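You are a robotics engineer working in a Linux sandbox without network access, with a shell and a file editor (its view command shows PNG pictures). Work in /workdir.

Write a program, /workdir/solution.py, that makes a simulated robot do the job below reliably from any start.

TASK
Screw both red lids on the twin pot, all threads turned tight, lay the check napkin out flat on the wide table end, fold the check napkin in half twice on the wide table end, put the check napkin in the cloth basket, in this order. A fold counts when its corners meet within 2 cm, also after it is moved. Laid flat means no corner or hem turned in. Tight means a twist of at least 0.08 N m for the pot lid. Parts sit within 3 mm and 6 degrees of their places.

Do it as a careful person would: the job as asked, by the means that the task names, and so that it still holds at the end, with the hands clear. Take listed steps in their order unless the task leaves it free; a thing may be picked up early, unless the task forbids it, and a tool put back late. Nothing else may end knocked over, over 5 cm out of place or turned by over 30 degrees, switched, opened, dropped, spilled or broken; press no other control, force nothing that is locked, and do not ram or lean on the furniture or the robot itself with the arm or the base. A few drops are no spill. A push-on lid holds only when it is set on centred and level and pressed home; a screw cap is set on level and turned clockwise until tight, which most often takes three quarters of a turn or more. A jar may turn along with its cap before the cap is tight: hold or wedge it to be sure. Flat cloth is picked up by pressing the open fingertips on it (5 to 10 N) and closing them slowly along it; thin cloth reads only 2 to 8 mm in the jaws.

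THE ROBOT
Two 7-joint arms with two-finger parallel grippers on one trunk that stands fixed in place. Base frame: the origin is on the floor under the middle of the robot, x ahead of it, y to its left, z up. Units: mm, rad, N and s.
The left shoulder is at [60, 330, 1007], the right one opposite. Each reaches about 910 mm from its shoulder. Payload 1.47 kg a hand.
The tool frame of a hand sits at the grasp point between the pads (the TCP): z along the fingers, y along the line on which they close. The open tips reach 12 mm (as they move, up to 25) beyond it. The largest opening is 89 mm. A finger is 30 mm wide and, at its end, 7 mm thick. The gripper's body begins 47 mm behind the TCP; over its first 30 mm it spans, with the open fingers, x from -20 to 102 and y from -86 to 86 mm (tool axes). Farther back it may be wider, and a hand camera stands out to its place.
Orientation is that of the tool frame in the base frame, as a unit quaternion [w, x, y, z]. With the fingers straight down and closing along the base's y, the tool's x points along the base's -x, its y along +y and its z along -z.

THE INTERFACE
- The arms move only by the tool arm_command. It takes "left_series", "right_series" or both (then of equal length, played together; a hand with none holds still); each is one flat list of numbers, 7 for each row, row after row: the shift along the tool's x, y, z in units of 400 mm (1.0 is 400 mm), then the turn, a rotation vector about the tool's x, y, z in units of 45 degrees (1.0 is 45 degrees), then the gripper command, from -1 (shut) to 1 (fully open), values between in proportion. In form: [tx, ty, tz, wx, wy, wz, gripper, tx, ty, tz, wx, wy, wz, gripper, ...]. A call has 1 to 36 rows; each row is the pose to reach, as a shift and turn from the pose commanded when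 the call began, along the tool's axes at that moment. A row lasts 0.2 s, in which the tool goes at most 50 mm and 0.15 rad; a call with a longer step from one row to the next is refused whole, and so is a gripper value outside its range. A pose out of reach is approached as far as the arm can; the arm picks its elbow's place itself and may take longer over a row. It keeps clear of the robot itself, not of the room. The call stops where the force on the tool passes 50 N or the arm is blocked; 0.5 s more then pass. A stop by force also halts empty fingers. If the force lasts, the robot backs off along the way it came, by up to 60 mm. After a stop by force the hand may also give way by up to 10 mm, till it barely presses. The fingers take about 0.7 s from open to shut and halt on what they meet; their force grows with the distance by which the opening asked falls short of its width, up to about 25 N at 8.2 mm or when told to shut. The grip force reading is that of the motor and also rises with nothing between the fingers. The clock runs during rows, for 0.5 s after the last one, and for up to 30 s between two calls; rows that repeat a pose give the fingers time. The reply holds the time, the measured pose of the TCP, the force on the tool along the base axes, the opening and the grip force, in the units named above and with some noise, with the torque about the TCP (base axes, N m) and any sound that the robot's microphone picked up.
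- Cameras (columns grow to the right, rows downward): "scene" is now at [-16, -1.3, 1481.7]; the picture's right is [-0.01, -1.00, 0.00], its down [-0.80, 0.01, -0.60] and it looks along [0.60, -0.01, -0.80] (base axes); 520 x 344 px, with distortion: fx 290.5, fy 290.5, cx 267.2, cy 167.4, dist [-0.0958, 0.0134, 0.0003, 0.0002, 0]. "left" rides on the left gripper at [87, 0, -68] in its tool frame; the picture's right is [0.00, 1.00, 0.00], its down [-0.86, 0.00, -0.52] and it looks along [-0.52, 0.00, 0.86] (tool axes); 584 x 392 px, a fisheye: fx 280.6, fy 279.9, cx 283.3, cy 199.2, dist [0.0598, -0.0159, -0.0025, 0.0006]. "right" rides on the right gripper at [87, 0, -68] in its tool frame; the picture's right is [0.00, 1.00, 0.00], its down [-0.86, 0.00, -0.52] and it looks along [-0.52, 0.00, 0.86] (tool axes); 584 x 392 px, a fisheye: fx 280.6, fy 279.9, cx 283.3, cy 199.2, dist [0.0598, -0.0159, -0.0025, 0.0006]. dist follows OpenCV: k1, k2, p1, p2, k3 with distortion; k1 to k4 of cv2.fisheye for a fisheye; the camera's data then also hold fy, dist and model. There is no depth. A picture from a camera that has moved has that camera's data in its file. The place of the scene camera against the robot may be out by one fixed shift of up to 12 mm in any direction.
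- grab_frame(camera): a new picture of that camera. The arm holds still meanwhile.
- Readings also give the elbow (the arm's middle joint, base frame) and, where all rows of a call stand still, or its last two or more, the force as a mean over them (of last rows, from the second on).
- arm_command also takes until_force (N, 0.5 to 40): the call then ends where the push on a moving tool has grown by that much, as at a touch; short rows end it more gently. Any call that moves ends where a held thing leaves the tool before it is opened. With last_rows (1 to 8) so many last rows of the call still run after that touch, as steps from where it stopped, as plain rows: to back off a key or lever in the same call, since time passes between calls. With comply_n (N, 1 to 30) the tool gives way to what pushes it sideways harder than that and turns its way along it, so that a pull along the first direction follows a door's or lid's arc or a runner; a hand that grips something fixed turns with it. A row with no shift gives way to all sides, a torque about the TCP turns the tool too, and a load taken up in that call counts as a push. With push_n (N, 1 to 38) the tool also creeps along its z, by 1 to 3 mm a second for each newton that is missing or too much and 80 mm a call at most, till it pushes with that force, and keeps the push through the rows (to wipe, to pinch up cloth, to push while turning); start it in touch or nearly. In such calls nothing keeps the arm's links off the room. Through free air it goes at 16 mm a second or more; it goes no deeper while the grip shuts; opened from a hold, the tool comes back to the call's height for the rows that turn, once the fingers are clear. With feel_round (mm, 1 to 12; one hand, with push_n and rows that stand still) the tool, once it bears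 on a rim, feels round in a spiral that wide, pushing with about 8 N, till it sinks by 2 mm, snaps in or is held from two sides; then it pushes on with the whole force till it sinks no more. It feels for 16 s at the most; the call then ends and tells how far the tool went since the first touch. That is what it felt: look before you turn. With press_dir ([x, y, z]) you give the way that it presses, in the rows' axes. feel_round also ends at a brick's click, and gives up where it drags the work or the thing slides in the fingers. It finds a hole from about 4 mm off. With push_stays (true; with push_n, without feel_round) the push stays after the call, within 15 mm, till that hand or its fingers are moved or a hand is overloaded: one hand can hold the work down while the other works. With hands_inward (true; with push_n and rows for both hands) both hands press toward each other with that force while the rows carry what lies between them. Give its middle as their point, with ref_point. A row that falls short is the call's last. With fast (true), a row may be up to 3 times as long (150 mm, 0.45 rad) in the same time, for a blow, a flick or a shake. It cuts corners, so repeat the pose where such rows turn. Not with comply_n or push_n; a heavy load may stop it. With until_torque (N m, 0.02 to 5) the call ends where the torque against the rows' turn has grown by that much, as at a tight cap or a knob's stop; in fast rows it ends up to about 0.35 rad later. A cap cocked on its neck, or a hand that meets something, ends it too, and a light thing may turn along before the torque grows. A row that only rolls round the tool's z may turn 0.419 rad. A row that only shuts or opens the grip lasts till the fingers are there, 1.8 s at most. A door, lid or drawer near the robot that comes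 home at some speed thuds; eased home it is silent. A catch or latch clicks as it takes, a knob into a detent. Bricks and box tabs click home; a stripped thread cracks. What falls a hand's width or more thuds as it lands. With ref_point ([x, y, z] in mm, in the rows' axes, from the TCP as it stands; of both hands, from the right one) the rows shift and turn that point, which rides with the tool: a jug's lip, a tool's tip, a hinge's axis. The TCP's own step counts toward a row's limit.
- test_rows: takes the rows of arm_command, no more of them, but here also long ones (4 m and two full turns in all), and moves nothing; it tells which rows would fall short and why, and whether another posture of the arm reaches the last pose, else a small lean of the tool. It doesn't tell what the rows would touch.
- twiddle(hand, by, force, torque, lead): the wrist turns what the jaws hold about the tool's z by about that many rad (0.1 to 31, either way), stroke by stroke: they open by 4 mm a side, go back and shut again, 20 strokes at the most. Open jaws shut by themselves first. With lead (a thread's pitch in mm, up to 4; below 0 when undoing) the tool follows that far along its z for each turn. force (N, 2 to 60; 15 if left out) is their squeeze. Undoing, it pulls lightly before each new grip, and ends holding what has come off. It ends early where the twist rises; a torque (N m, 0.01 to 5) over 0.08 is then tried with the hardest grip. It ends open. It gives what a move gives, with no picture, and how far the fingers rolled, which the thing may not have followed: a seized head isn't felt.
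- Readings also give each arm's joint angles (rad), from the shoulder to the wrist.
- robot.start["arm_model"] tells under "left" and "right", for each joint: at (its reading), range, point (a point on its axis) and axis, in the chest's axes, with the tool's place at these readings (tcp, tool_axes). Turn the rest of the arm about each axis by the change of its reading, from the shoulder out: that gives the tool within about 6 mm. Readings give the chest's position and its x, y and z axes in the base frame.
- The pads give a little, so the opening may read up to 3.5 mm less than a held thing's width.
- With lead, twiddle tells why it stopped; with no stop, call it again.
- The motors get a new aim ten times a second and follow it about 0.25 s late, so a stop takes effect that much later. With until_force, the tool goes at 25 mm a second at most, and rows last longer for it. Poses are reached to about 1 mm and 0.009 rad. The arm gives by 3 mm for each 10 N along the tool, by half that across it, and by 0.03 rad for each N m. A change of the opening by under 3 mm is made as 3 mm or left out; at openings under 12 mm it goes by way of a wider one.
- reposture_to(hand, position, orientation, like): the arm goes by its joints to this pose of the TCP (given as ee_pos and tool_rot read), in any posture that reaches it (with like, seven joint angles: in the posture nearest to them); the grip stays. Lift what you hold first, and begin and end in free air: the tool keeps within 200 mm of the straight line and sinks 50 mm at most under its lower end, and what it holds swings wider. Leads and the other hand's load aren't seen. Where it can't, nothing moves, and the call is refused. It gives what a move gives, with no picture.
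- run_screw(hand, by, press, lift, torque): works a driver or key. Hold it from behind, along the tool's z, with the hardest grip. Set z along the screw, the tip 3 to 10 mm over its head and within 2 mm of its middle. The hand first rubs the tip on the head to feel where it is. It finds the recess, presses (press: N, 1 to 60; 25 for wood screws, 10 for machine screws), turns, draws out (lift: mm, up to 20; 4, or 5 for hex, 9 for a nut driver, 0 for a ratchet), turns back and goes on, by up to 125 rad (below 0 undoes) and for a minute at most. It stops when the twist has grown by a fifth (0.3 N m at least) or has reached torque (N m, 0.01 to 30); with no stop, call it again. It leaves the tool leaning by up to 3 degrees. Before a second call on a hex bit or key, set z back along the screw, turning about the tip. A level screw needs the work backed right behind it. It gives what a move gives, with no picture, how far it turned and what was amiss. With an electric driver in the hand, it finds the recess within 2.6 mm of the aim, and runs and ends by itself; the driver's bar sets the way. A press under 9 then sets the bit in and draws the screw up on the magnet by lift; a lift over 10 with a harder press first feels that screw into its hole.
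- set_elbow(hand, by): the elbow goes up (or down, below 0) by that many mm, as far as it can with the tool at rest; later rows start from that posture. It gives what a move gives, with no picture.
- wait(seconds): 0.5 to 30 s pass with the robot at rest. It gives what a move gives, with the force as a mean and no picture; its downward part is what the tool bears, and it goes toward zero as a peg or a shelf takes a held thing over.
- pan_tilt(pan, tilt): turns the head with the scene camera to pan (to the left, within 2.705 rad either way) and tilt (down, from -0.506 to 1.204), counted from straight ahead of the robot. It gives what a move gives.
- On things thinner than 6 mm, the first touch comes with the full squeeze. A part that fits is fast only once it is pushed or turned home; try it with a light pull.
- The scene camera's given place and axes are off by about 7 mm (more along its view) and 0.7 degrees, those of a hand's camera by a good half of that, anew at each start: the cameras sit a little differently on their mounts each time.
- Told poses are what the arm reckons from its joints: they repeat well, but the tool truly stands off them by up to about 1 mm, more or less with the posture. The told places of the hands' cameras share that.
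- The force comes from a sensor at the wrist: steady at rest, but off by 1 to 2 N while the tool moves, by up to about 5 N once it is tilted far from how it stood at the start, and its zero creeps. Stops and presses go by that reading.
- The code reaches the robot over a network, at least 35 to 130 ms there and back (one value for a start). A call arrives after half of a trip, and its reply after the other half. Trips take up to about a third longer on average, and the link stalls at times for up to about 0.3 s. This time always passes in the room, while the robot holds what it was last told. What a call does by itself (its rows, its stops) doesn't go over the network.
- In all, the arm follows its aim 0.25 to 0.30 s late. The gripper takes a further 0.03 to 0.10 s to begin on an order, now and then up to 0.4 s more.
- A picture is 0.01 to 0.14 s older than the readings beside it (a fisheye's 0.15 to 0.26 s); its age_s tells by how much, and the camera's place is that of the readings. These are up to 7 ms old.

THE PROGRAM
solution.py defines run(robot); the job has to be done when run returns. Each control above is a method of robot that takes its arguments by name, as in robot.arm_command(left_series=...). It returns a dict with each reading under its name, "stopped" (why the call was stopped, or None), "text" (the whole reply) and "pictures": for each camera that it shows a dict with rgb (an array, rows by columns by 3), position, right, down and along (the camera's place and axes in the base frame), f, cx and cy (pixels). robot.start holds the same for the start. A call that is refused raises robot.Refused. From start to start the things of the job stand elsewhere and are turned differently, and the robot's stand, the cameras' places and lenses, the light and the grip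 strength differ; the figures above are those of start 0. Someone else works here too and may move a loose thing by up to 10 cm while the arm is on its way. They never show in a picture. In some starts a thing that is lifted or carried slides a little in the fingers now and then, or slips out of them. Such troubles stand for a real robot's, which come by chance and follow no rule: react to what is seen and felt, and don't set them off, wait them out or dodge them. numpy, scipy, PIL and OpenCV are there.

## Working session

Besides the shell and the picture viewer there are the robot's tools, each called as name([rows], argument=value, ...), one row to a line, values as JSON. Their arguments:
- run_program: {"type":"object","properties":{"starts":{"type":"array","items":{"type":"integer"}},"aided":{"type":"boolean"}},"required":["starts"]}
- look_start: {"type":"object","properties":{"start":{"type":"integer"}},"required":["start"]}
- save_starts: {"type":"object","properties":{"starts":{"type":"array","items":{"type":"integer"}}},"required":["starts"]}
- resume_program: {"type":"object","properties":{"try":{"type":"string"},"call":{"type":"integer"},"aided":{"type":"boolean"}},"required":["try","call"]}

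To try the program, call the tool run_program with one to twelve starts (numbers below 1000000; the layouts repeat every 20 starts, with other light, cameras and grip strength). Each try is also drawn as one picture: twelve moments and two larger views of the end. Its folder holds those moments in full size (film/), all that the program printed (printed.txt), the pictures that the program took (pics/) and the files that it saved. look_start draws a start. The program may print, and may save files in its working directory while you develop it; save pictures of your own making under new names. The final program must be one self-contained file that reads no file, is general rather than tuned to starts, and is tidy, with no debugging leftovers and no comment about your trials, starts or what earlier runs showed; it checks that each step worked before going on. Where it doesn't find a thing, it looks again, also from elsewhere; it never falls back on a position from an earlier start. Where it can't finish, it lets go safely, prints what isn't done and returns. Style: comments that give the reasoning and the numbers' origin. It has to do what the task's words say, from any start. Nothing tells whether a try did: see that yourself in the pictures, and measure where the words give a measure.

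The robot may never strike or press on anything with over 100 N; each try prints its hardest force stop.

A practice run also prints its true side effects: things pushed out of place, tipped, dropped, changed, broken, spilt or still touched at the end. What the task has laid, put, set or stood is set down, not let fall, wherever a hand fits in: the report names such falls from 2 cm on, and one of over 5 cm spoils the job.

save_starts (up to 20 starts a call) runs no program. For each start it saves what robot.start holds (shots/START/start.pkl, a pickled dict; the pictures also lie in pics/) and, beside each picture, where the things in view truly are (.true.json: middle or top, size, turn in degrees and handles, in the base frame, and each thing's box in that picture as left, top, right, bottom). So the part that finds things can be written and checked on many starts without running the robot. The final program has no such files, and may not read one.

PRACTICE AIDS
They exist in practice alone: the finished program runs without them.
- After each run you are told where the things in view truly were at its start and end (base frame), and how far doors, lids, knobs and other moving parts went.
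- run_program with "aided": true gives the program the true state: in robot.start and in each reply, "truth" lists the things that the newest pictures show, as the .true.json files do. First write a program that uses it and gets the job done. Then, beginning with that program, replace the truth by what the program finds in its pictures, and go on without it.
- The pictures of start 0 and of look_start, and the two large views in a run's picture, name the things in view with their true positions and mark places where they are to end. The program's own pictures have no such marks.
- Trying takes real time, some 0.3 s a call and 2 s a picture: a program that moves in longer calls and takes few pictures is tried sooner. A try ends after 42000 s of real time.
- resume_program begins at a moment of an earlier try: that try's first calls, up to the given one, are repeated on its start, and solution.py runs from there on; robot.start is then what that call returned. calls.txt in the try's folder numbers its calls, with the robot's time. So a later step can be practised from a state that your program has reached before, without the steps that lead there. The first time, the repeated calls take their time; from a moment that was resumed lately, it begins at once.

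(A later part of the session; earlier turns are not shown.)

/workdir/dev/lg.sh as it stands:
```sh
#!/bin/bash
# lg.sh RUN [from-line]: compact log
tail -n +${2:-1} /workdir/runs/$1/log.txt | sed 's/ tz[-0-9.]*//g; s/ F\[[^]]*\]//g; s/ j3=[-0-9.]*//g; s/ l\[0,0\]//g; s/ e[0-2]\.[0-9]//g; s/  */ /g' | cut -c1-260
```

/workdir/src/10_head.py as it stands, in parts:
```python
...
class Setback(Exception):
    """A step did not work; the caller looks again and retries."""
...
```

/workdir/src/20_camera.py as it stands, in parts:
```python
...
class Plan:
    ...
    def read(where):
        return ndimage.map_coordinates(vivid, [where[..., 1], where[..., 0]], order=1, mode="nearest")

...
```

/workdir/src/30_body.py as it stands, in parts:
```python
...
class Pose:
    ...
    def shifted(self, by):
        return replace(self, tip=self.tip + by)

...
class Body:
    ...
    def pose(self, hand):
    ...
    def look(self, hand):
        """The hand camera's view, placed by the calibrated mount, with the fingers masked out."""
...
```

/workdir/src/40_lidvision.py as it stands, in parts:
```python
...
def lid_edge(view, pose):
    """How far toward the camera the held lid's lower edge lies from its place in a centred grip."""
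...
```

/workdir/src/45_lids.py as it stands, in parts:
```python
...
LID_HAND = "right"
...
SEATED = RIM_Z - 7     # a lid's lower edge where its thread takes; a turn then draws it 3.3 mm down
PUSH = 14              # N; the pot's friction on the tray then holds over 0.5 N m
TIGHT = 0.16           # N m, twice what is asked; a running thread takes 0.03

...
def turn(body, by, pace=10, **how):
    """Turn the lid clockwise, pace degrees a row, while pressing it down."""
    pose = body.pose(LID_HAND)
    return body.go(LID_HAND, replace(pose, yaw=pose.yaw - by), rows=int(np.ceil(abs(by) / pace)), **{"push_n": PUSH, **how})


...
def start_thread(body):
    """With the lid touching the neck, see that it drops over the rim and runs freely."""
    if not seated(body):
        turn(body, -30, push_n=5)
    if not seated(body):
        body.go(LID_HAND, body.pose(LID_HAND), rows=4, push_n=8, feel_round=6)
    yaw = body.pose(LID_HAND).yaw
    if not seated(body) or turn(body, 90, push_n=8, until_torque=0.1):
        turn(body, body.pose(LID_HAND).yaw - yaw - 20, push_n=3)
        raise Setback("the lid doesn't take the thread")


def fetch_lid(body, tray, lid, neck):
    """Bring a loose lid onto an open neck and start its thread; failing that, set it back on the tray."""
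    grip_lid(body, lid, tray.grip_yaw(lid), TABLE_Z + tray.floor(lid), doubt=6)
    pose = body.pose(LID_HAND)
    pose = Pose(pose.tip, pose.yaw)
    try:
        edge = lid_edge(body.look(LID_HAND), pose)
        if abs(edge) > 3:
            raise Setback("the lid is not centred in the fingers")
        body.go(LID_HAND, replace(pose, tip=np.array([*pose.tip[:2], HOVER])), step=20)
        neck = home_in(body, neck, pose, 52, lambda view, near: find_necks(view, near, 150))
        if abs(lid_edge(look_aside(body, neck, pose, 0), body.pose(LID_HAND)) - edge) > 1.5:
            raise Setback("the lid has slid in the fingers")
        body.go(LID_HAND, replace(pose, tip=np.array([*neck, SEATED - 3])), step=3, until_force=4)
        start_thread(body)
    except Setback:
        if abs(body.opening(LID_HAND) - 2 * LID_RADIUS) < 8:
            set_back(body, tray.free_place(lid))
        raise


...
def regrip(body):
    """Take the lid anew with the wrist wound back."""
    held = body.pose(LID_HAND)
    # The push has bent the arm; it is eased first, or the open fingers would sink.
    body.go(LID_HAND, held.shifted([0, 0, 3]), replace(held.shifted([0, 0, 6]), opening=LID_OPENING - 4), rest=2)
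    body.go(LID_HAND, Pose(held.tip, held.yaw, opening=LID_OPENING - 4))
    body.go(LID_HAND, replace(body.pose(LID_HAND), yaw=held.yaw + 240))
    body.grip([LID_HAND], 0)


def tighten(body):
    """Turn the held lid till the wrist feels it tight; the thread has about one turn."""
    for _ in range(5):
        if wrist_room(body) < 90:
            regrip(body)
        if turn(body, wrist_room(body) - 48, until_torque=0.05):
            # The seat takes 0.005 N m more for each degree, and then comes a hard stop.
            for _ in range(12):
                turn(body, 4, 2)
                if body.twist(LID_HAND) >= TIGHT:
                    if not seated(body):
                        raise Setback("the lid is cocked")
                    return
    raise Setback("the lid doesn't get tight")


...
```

```bash
cd /workdir; sed 's/ j3=[-0-9.]*//g; s/ l\[0,0\]//g; s/  */ /g; s/ t=[0-9.]*//' runs/033_start101/log.txt | grep -v ' pic ' | cut -c1-200 | tail -n +3 | head -34;  for s in 116 138; do grep -E "edge|home|PRINT" runs/033_start$s/log.txt | tr '\n' ' '; echo; grep -E "'push_n': 14\}" runs/033_start$s/log.txt | grep -o "tz[-0-9.]*" | tr '\n' ' '; echo; done
```

```text
#6 R[628,-499,91] y270 e0.6 op71.6 F[-0.2,0.1,-0.1] tz0.0 | pot[733,-419,759]-90/0 lid[627,-375,731]-90/0 lid[628,-465,731]-90/0
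home [ 628. -463.1 738. ]
#8 R[629,-462,90] y270 e1.4 op71.6 F[-0.1,-0.2,-0.2] tz0.0 | pot[733,-419,759]-90/0 lid[627,-375,731]-90/0 lid[628,-465,731]-90/0
#9 R[628,-463,6] y270 e0.7 op71.6 F[-0.3,0.2,0.2] tz0.0 {'until_force': 8} | pot[733,-419,759]-90/0 lid[627,-375,731]-90/0 lid[628,-465,731]-90/0
#10 R[628,-464,6] y270 e0.6 op58.0 F[-0.2,0.0,-0.3] tz-0.01 | pot[733,-419,759]-90/0 lid[627,-375,731]-90/0 lid[628,-466,731]-90/0
edge -0.8
#12 R[628,-464,90] y270 e0.6 op58.0 F[0.0,0.0,-0.4] tz-0.01 | pot[733,-419,759]-90/0 lid[627,-375,731]-90/0 lid[628,-465,815]-90/1
#13 R[733,-511,92] y270 e1.0 op58.0 F[-0.2,-0.1,-0.3] tz-0.01 | pot[733,-419,759]-90/0 lid[627,-375,731]-90/0 lid[733,-513,817]-90/0
home [ 732.9 -459.2]
#15 R[733,-459,91] y270 e0.3 op58.0 F[-0.3,-0.2,-0.2] tz-0.02 | pot[733,-419,759]-90/0 lid[627,-375,731]-90/0 lid[733,-461,815]-89/0
edge 0.6
#17 R[733,-459,70] y270 e5.5 op58.0 F[-1.0,-0.1,0.2] tz-0.01 {'until_force': 4} ASKED | pot[732,-419,759]-90/0 lid[627,-375,731]-90/0 lid[733,-460,794]-90/0
#18 R[734,-461,68] y180 e2.6 op58.0 F[-3.0,0.0,8.0] tz0.02 {'push_n': 8, 'until_torque': 0.1} | pot[733,-419,759]-90/0 lid[628,-375,731]-90/0 lid[733,-460,793]-180/0
#19 R[733,-462,66] y47 e2.4 op58.0 F[-6.7,0.0,14.2] tz0.01 {'push_n': 14, 'until_torque': 0.05} | pot[734,-419,759]-90/0 lid[628,-375,731]-90/0 lid[734,-460,792]48/0
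#20 R[733,-460,61] y47 e11.2 op67.7 F[0.0,0.1,-0.4] tz-0.01 | pot[734,-419,759]-90/0 lid[628,-375,731]-90/0 lid[734,-460,792]48/0
#21 R[733,-461,67] y47 e0.8 op67.7 F[0.1,0.0,-0.2] tz0.0 | pot[734,-419,759]-90/0 lid[628,-375,731]-90/0 lid[734,-460,792]48/0
#22 R[733,-461,67] y287 e0.3 op67.7 F[0.1,-0.2,-0.4] tz-0.03 | pot[734,-419,759]-90/0 lid[628,-375,731]-90/0 lid[734,-460,792]48/0
#23 R[733,-462,68] y287 e1.2 op57.6 F[2.2,-0.4,1.9] tz-0.02 | pot[733,-420,759]-90/0 lid[628,-375,731]-90/0 lid[733,-461,792]48/0
#24 R[733,-461,66] y171 e1.8 op57.6 F[0.7,0.4,1.7] tz-0.07 {'push_n': 14, 'until_torque': 0.05} ASKED | pot[734,-420,759]-90/0 lid[629,-375,731]-90/0 lid[734,-461,790]-68/0
#25 R[734,-461,66] y168 e0.3 op57.6 F[-5.5,1.0,11.3] tz0.05 {'push_n': 14} | pot[734,-420,759]-90/0 lid[629,-375,731]-90/0 lid[734,-461,790]-72/0
#26 R[734,-461,66] y164 e0.5 op57.6 F[-7.3,1.8,14.2] tz0.09 {'push_n': 14} | pot[735,-420,759]-90/0 lid[629,-375,731]-90/0 lid[735,-461,790]-76/0
#27 R[735,-461,66] y160 l[1,0] e0.5 op57.6 F[-5.0,1.7,13.6] tz0.1 {'push_n': 14} | pot[735,-420,759]-90/0 lid[629,-375,731]-90/0 lid[735,-461,790]-80/0
#28 R[735,-461,66] y156 e0.4 op57.6 F[-5.5,1.5,13.4] tz0.12 {'push_n': 14} | pot[736,-420,759]-90/0 lid[629,-375,731]-90/0 lid[736,-461,790]-83/0
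#29 R[735,-461,66] y152 l[1,0] e0.4 op57.6 F[-5.6,2.0,13.5] tz0.13 {'push_n': 14} | pot[736,-420,759]-90/0 lid[629,-375,731]-90/0 lid[736,-461,790]-88/0
#30 R[736,-461,66] y148 e0.5 op57.6 F[-3.4,0.6,13.3] tz0.6 {'push_n': 14} | pot[736,-420,759]-90/0 lid[629,-375,731]-90/0 lid[736,-461,790]-90/0
#31 R[736,-461,65] y148 l[1,0] e1.0 op67.7 F[0.0,-0.1,-0.1] tz-0.01 | pot[736,-420,759]-90/0 lid[629,-375,731]-90/0 lid[736,-461,790]-90/0
#32 R[734,-462,81] y147 e10.2 op67.7 F[-0.3,0.3,-0.6] tz0.0 | pot[736,-420,759]-90/0 lid[629,-375,731]-90/0 lid[736,-461,790]-90/0
#33 R[676,-431,206] y270 l[0,8] e0.6 op86.4 F[-0.1,0.1,-0.1] tz-0.01 | pot[736,-420,759]-90/0 lid[629,-375,731]-90/0 lid[736,-461,790]-90/0
#35 R[629,-409,92] y270 e0.7 op71.6 F[-0.1,0.1,0.1] tz-0.01 | pot[736,-420,759]-90/0 lid[629,-375,731]-90/0 lid[736,-461,790]-90/0
home [ 629.7 -373.3 738. ]
#37 R[630,-372,90] y270 e1.2 op71.6 F[0.0,0.1,-0.5] tz0.0 | pot[736,-420,759]-90/0 lid[629,-375,731]-90/0 lid[736,-461,790]-90/0
#38 R[629,-374,6] y270 e0.6 op71.6 F[-0.2,0.3,-0.2] tz-0.01 {'until_force': 8} | pot[736,-420,759]-90/0 lid[629,-375,731]-90/0 lid[736,-461,790]-90/0
#39 R[629,-374,6] y270 e0.5 op58.0 F[0.4,0.2,1.8] tz-0.02 | pot[736,-420,759]-90/0 lid[629,-375,731]-90/0 lid[736,-461,790]-90/0
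edge -0.2
home [ 431.2 -243.8  738. ] edge -0.8 home [ 535.3 -231.6] edge 0.4 home [ 425.6 -153.9  738. ] edge -1.0 home [ 532.3 -148.7] edge 0.2 PRINT done 111.2 250 
tz0.07 tz0.1 tz0.12 tz0.14 tz0.12 tz0.35 tz0.05 tz0.09 tz0.12 tz0.14 tz0.13 tz0.33 
home [ 542.5 -306.7  738. ] edge -1.8 home [ 643.8 -279.1] edge -0.4 home [ 524.  -218.4  738. ] edge -1.6 home [ 628.6 -198.8] edge -0.2 PRINT done 104.3 229 
tz0.1 tz0.13 tz0.13 tz0.16 tz0.11 tz0.11 tz0.15 tz0.13 tz0.96 
```

```bash
cd /workdir; python3 - <<'E'
s=open('src/45_lids.py').read()
s=s.replace('''        edge = lid_edge(body.look(LID_HAND), pose)
        if abs(edge) > 3:
            raise Setback("the lid is not centred in the fingers")
''','')
s=s.replace("body.pose(LID_HAND)) - edge) > 1.5:","body.pose(LID_HAND))) > 2.5:")
s=s.replace("PUSH = 14              # N; the pot's friction on the tray then holds over 0.5 N m","PUSH = 9               # N; the pot's friction on the tray then holds some 0.4 N m")
s=s.replace("TIGHT = 0.16           # N m, twice what is asked;","TIGHT = 0.17           # N m, over twice what is asked;")
s=s.replace('''            for _ in range(12):
                turn(body, 4, 2)''','''            for _ in range(16):
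                turn(body, 3, 1.5)''')
s=s.replace("turn(body, 90, push_n=8, until_torque=0.1)","turn(body, 90, until_torque=0.1)")
s=s.replace("held.shifted([0, 0, 3]), replace(held.shifted([0, 0, 6])","held.shifted([0, 0, 4]), replace(held.shifted([0, 0, 6])")
open('src/45_lids.py','w').write(s)
E
dev/lg.sh 029_start9 | cut -c1-230; dev/lg.sh 031_start9 | cut -c1-200; dev/lg.sh 018_start9 | cut -c1-230
```

```text
#1 t=182.4 L[638,-36,184] y180 l[4,0] op2.7 R[533,-37,185] y360 l[16,0] op2.4 | [[646,-49,721],[643,-58,721],[650,-58,721],[643,-32,728]] top919 o0.09
#2 pic left
#3 t=183.9 L[639,18,153] y181 op2.7 R[536,18,153] y360 l[12,0] op2.4 | [[644,-54,722],[644,-59,721],[655,-66,721],[647,-31,723]] top886 o0.12
#4 pic left
#5 t=185.7 L[638,72,97] y181 l[-1,0] op2.7 R[533,72,96] y361 l[12,0] op2.4 | [[644,-51,722],[645,-56,721],[653,-64,721],[648,-29,722]] top829 o0.18
#6 pic left
#7 t=187.4 L[639,128,42] y181 op2.7 R[535,128,42] y360 l[12,0] op2.4 | [[645,-48,721],[645,-53,721],[652,-57,721],[649,-28,722]] top775 o0.23
#8 pic left
#9 t=188.8 L[640,167,10] y181 e4.0 op2.7 R[534,166,7] y360 l[12,0] op2.4 | [[651,-24,722],[648,-26,722],[655,-26,721],[652,-11,725]] top742 o0.25
#10 pic left
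#11 t=190.8 L[639,167,10] y181 op16.0 R[533,166,5] y361 l[11,0] op16.3 | [[651,-24,722],[648,-26,721],[655,-26,721],[652,-11,724]] top743 o0.26
#12 t=192.7 L[638,192,86] y181 l[0,1] e4.6 op16.0 R[534,191,85] y361 l[11,0] op16.3 | [[651,-24,722],[648,-26,721],[655,-26,721],[652,-11,724]] top739 o0.26
#13 t=194.3 L[638,323,126] y181 l[0,1] op16.0 R[503,61,126] y361 l[12,0] op16.3 | [[651,-24,722],[648,-26,721],[655,-26,721],[652,-11,724]] top739 o0.26
#14 t=200.5 R[590,97,303] y180 l[20,0] op88.7 L[350,440,239] y180 op86.4 | [[651,-24,722],[648,-26,721],[655,-26,721],[652,-11,724]] top739 o0.26
#15 pic right
PRINT corners [[515, 179], [516, -32], [657, -26], [655, 184]] gaps [4, 3, 5, 4] area 0.266
#1 t=185.0 L[639,128,40] y180 op2.7 R[534,127,41] y360 l[12,0] op2.4 | [[644,-50,721],[644,-54,721],[650,-58,721],[646,-34,723]] top774 o0.23
#2 t=186.8 L[638,167,13] y181 op2.7 R[534,166,13] y361 l[12,0] op2.4 | [[650,-23,722],[648,-25,721],[655,-26,721],[652,-10,725]] top747 o0.25
#3 t=187.8 L[638,187,12] y180 op2.7 R[533,187,11] y361 l[12,0] op2.4 | [[651,-3,722],[648,-5,722],[655,-6,722],[652,11,725]] top745 o0.25
#4 t=188.8 L[639,206,10] y181 op2.7 R[535,206,8] y361 l[12,0] op2.4 | [[651,16,722],[648,13,722],[655,13,722],[652,29,725]] top743 o0.25
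#5 t=190.0 L[639,206,8] y181 op16.0 R[534,206,8] y360 l[12,0] op16.3 | [[651,16,722],[648,13,721],[655,13,721],[652,29,725]] top741 o0.26
#6 t=192.0 L[638,231,88] y181 op16.0 R[535,231,88] y360 l[14,0] op16.3 | [[651,16,722],[648,13,721],[655,13,721],[652,29,725]] top738 o0.26
#7 t=193.5 L[638,361,128] y181 op16.0 R[504,101,128] y360 l[14,0] op16.3 | [[651,16,722],[648,13,721],[655,13,721],[652,29,725]] top738 o0.26
#8 t=199.5 R[589,97,303] y180 l[20,0] op88.7 L[351,440,240] y180 op88.7 | [[651,16,722],[648,13,721],[655,13,721],[652,29,725]] top738 o0.26
#9 pic right
PRINT corners [[518, 222], [516, 8], [657, 12], [656, 223]] gaps [3, 4, 4, 4] area 0.266
#10 t=204.1 R[352,-441,241] y180 op88.7 | [[651,16,722],[648,13,721],[655,13,721],[652,29,725]] top738 o0.26
#11 t=206.5 L[579,431,252] y180 l[15,0] op88.7 | [[651,16,722],[648,13,721],[655,13,721],[652,29,725]] top738 o0.26
#12 pic left
#13 t=209.4 L[587,209,5] y180 op43.5 | [[651,16,722],[648,13,722],[655,13,721],[652,29,725]] top738 o0.26
#14 t=213.2 L[589,208,7] y180 e3.6 op2.0 {'push_n': 3} | [[650,23,724],[646,21,723],[656,28,725],[652,37,725]] top750 o0.24
#15 t=218.8 L[628,579,12] y173 e3.1 op2.0 | [[657,384,728],[650,384,727],[665,393,726],[660,391,727]] top750 o0.25
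#16 t=219.8 L[627,579,10] y173 op16.0 | [[657,384,728],[650,384,727],[665,393,726],[660,391,727]] top747 o0.25
#17 t=221.6 L[628,587,90] y173 op16.0 | [[657,385,728],[650,385,727],[665,394,726],[660,392,727]] top746 o0.26
#18 t=223.8 L[577,433,188] y180 l[15,0] op88.7 | [[657,385,728],[650,385,727],[665,394,726],[660,392,727]] top746 o0.26
#19 pic left
#1 pic right
#2 t=120.8 L[737,224,5] y180 l[8,0] op31.6 R[739,-44,10] y180 l[22,0] op32.0 | [[531,301,721],[526,-110,721],[761,-115,721],[761,294,721]] top747 o0.87
#3 t=123.6 L[787,225,3] y180 l[8,0] op31.6 R[790,-44,6] y180 l[22,0] e4.2 op32.0 {'push_n': 4} | [[538,302,721],[533,-107,725],[806,-117,721],[810,295,721]] top728 o0.98
#4 t=124.6 L[787,225,50] y180 l[8,0] op31.6 R[790,-44,57] y180 l[22,0] op32.0 | [[538,302,721],[533,-107,725],[806,-117,721],[810,294,721]] top727 o0.98
#5 t=128.4 R[589,95,303] y180 l[20,0] op88.4 L[349,441,238] y180 op88.7 | [[538,302,721],[533,-107,725],[806,-117,721],[810,294,721]] top727 o0.98
#6 pic right
PRINT corners [[538, 305], [535, -107], [809, -115], [812, 295]] gaps [8, 1, 5, 2] area 1.014
#7 t=133.1 L[674,278,4] y269 op31.6 R[671,-90,6] y90 op32.0 | [[538,302,721],[533,-107,725],[806,-117,721],[810,294,721]] top727 o0.98
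#8 t=136.7 L[676,278,1] y269 e3.5 op2.0 R[673,-89,1] y90 e4.8 op2.0 {'push_n': 6} | [[556,306,722],[550,-109,725],[793,-120,721],[798,295,721]] top737 o0.9
#9 t=139.3 L[673,279,147] y269 l[-1,0] e4.8 op2.0 R[673,-89,148] y90 e4.0 op2.0 | [[680,301,743],[667,-109,743],[667,-111,744],[681,296,746]] top881 o0.1
#10 pic scene
#11 t=141.8 L[594,277,60] y269 op2.0 R[593,-90,60] y90 op2.0 | [[653,300,721],[648,-110,721],[657,-115,721],[657,295,721]] top793 o0.3
#12 t=143.5 L[549,278,14] y270 l[35,0] op2.0 R[549,-90,14] y90 l[35,0] op2.0 | [[651,300,721],[648,-109,721],[657,-114,721],[654,294,721]] top745 o0.47
#13 t=144.5 L[549,278,14] y270 l[35,0] op13.9 R[549,-89,14] y90 l[35,0] op13.9 | [[651,300,721],[648,-109,721],[656,-114,721],[654,294,721]] top747 o0.48
#14 t=146.3 L[518,277,84] y270 l[35,0] op13.9 R[519,-90,84] y90 l[35,0] op13.9 | [[651,300,721],[648,-109,721],[656,-114,721],[654,294,721]] top746 o0.5
#15 t=151.6 R[590,98,302] y180 l[20,0] op88.7 L[350,439,241] y180 op88.7 | [[651,300,721],[648,-109,721],[656,-114,721],[654,294,721]] top746 o0.5
#16 pic right
PRINT corners [[516, 302], [521, -116], [658, -113], [655, 303]] gaps [3, 5, 4, 5] area 0.517
```

```bash
cd /workdir; dev/lg.sh 014_start9 | cut -c1-230 | grep -v " pic "; ls runs/014_start9/*.pkl runs/014_start5/*.pkl runs/016_start9/*.pkl runs/018_start9/*.pkl runs/029_start9/*.pkl runs/031_start9/*.pkl | tr '\n' ' '
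```

```text
#1 t=7.1 L[330,440,240] y180 op88.7 R[329,-440,239] y180 op88.7 | [[618,124,724],[660,-10,731],[633,-40,738],[725,144,721]] top788 o0.3
#4 t=12.3 R[569,91,305] y180 l[20,0] op88.7 | [[618,124,724],[660,-10,731],[633,-40,738],[725,144,721]] top788 o0.3
PRINT gap 510.0 [479. 96.]
#6 t=15.4 R[601,-43,121] y180 l[12,0] op88.7 | [[618,124,724],[660,-10,731],[633,-40,738],[725,144,721]] top788 o0.3
#8 t=19.5 R[662,-32,6] y255 op31.6 | [[618,124,724],[660,-7,726],[633,-41,721],[725,144,721]] top788 o0.3
#9 t=22.5 R[664,-30,2] y255 e4.4 op2.0 {'push_n': 6} | [[618,124,724],[664,-1,721],[650,-42,720],[725,144,721]] top788 o0.28
#10 t=26.3 R[578,247,472] y255 l[31,34] e5.5 op2.0 | [[581,275,773],[619,220,1003],[569,243,1175],[630,299,856]] top1218 o0.08
#11 t=30.1 R[579,-135,270] y255 op2.0 | [[546,136,722],[584,-151,782],[569,-146,979],[639,-26,721]] top1007 o0.22
#12 t=32.8 L[544,137,120] y180 l[12,0] op88.7 | [[546,136,722],[590,-145,781],[569,-146,979],[639,-26,721]] top1007 o0.22
#14 t=37.2 L[538,105,5] y120 op31.6 | [[546,135,723],[590,-144,781],[569,-146,979],[639,-26,721]] top1006 o0.22
#15 t=40.2 L[540,103,1] y120 e4.3 op1.7 {'push_n': 6} | [[528,124,720],[586,-142,781],[569,-146,979],[639,-26,721]] top1007 o0.21
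#16 t=42.8 L[578,278,266] y120 e4.5 op1.7 R[579,-84,270] y255 op2.0 | [[566,298,985],[548,33,810],[568,-95,979],[578,192,759]] top1006 o0.22
#17 t=45.9 L[579,327,270] y120 e7.8 op1.7 R[579,-136,270] y255 e6.9 op2.0 {'until_force': 1.5} ASKED | [[567,347,989],[565,52,856],[568,-147,979],[579,172,802]] top1005 o0.14
PRINT diag 462.42410047382026
#19 t=50.5 L[711,337,81] y119 op1.7 R[709,-113,80] y255 op2.0 | [[699,357,800],[614,65,730],[699,-125,788],[567,189,729]] top814 o0.36
#20 t=52.1 L[709,246,20] y120 op1.7 | [[697,266,739],[606,52,730],[699,-125,789],[570,184,729]] top814 o0.43
#21 t=53.2 L[709,246,20] y120 op35.7 | [[691,261,734],[606,52,730],[699,-125,789],[570,184,729]] top814 o0.44
#22 t=54.4 L[709,246,80] y120 op35.7 | [[687,257,727],[606,52,730],[699,-125,789],[570,184,729]] top814 o0.44
#23 t=57.4 L[532,186,121] y180 l[12,0] op88.7 | [[687,257,727],[606,52,730],[699,-125,789],[570,184,729]] top814 o0.44
#25 t=62.8 L[599,184,5] y309 op31.6 | [[687,257,727],[606,52,730],[699,-125,789],[570,184,729]] top814 o0.44
#26 t=66.0 L[601,184,1] y309 l[0,-1] e4.1 op2.0 {'push_n': 6} | [[675,252,726],[603,51,730],[699,-125,789],[583,192,729]] top814 o0.42
#27 t=68.9 L[499,255,282] y285 l[-1,0] e3.0 op2.0 R[498,-64,285] y255 op2.0 | [[463,290,777],[447,144,947],[490,-77,993],[484,268,996]] top1018 o0.23
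#28 t=70.6 L[499,271,283] y285 l[-1,0] e30.1 op2.0 R[499,-80,285] y255 e28.9 op2.0 {'until_force': 1.5} ASKED | [[485,290,771],[508,-24,827],[483,-89,1000],[482,284,1003]] top1017 o0.13
PRINT hem 351.01745732655246
#29 t=75.7 L[750,269,8] y285 op2.0 R[749,-75,7] y255 l[8,0] op2.0 | [[527,305,726],[590,-92,730],[735,-84,721],[734,281,731]] top741 o0.73
#30 t=76.9 L[750,269,9] y285 op36.0 R[749,-75,7] y255 l[8,0] op36.0 | [[527,304,726],[590,-92,730],[720,-76,721],[718,276,732]] top741 o0.73
#31 t=78.2 L[765,268,69] y285 l[2,0] op36.0 R[763,-75,67] y255 l[12,1] op36.0 | [[527,304,726],[590,-92,730],[773,-81,745],[735,282,731]] top746 o0.73
#32 t=82.5 L[331,441,241] y180 op88.7 R[330,-440,240] y180 op88.4 | [[527,304,726],[590,-92,730],[773,-81,745],[735,282,731]] top746 o0.74
#33 t=86.2 R[590,96,303] y180 l[20,0] op88.4 | [[527,304,726],[590,-92,730],[773,-81,745],[735,282,731]] top746 o0.74
PRINT [[499.0, 311.0], [558.0, -47.0], [747.0, -45.0], [773.0, 286.0]] [30, 11, 6, 9] 0.7967403846153847
PRINT 370.6988925933838
runs/014_start5/state.pkl runs/014_start5/v003_scene.pkl runs/014_start5/v005_right.pkl runs/014_start5/v007_right.pkl runs/014_start5/v013_left.pkl runs/014_start5/v018_scene.pkl runs/014_start5/v024_left.pkl runs/014_start5/v034_right.pkl runs/014_start9/state.pkl runs/014_start9/v003_scene.pkl runs/014_start9/v005_right.pkl runs/014_start9/v007_right.pkl runs/014_start9/v013_left.pkl runs/014_start9/v018_scene.pkl runs/014_start9/v024_left.pkl runs/014_start9/v034_right.pkl runs/016_start9/state.pkl runs/016_start9/v001_right.pkl runs/016_start9/v010_right.pkl runs/018_start9/state.pkl runs/018_start9/v001_right.pkl runs/018_start9/v006_right.pkl runs/018_start9/v010_scene.pkl runs/018_start9/v016_right.pkl runs/029_start9/state.pkl runs/029_start9/v002_left.pkl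 runs/029_start9/v004_left.pkl runs/029_start9/v006_left.pkl runs/029_start9/v008_left.pkl runs/029_start9/v010_left.pkl runs/029_start9/v015_right.pkl runs/031_start9/state.pkl runs/031_start9/v009_right.pkl runs/031_start9/v012_left.pkl runs/031_start9/v019_left.pkl 
```

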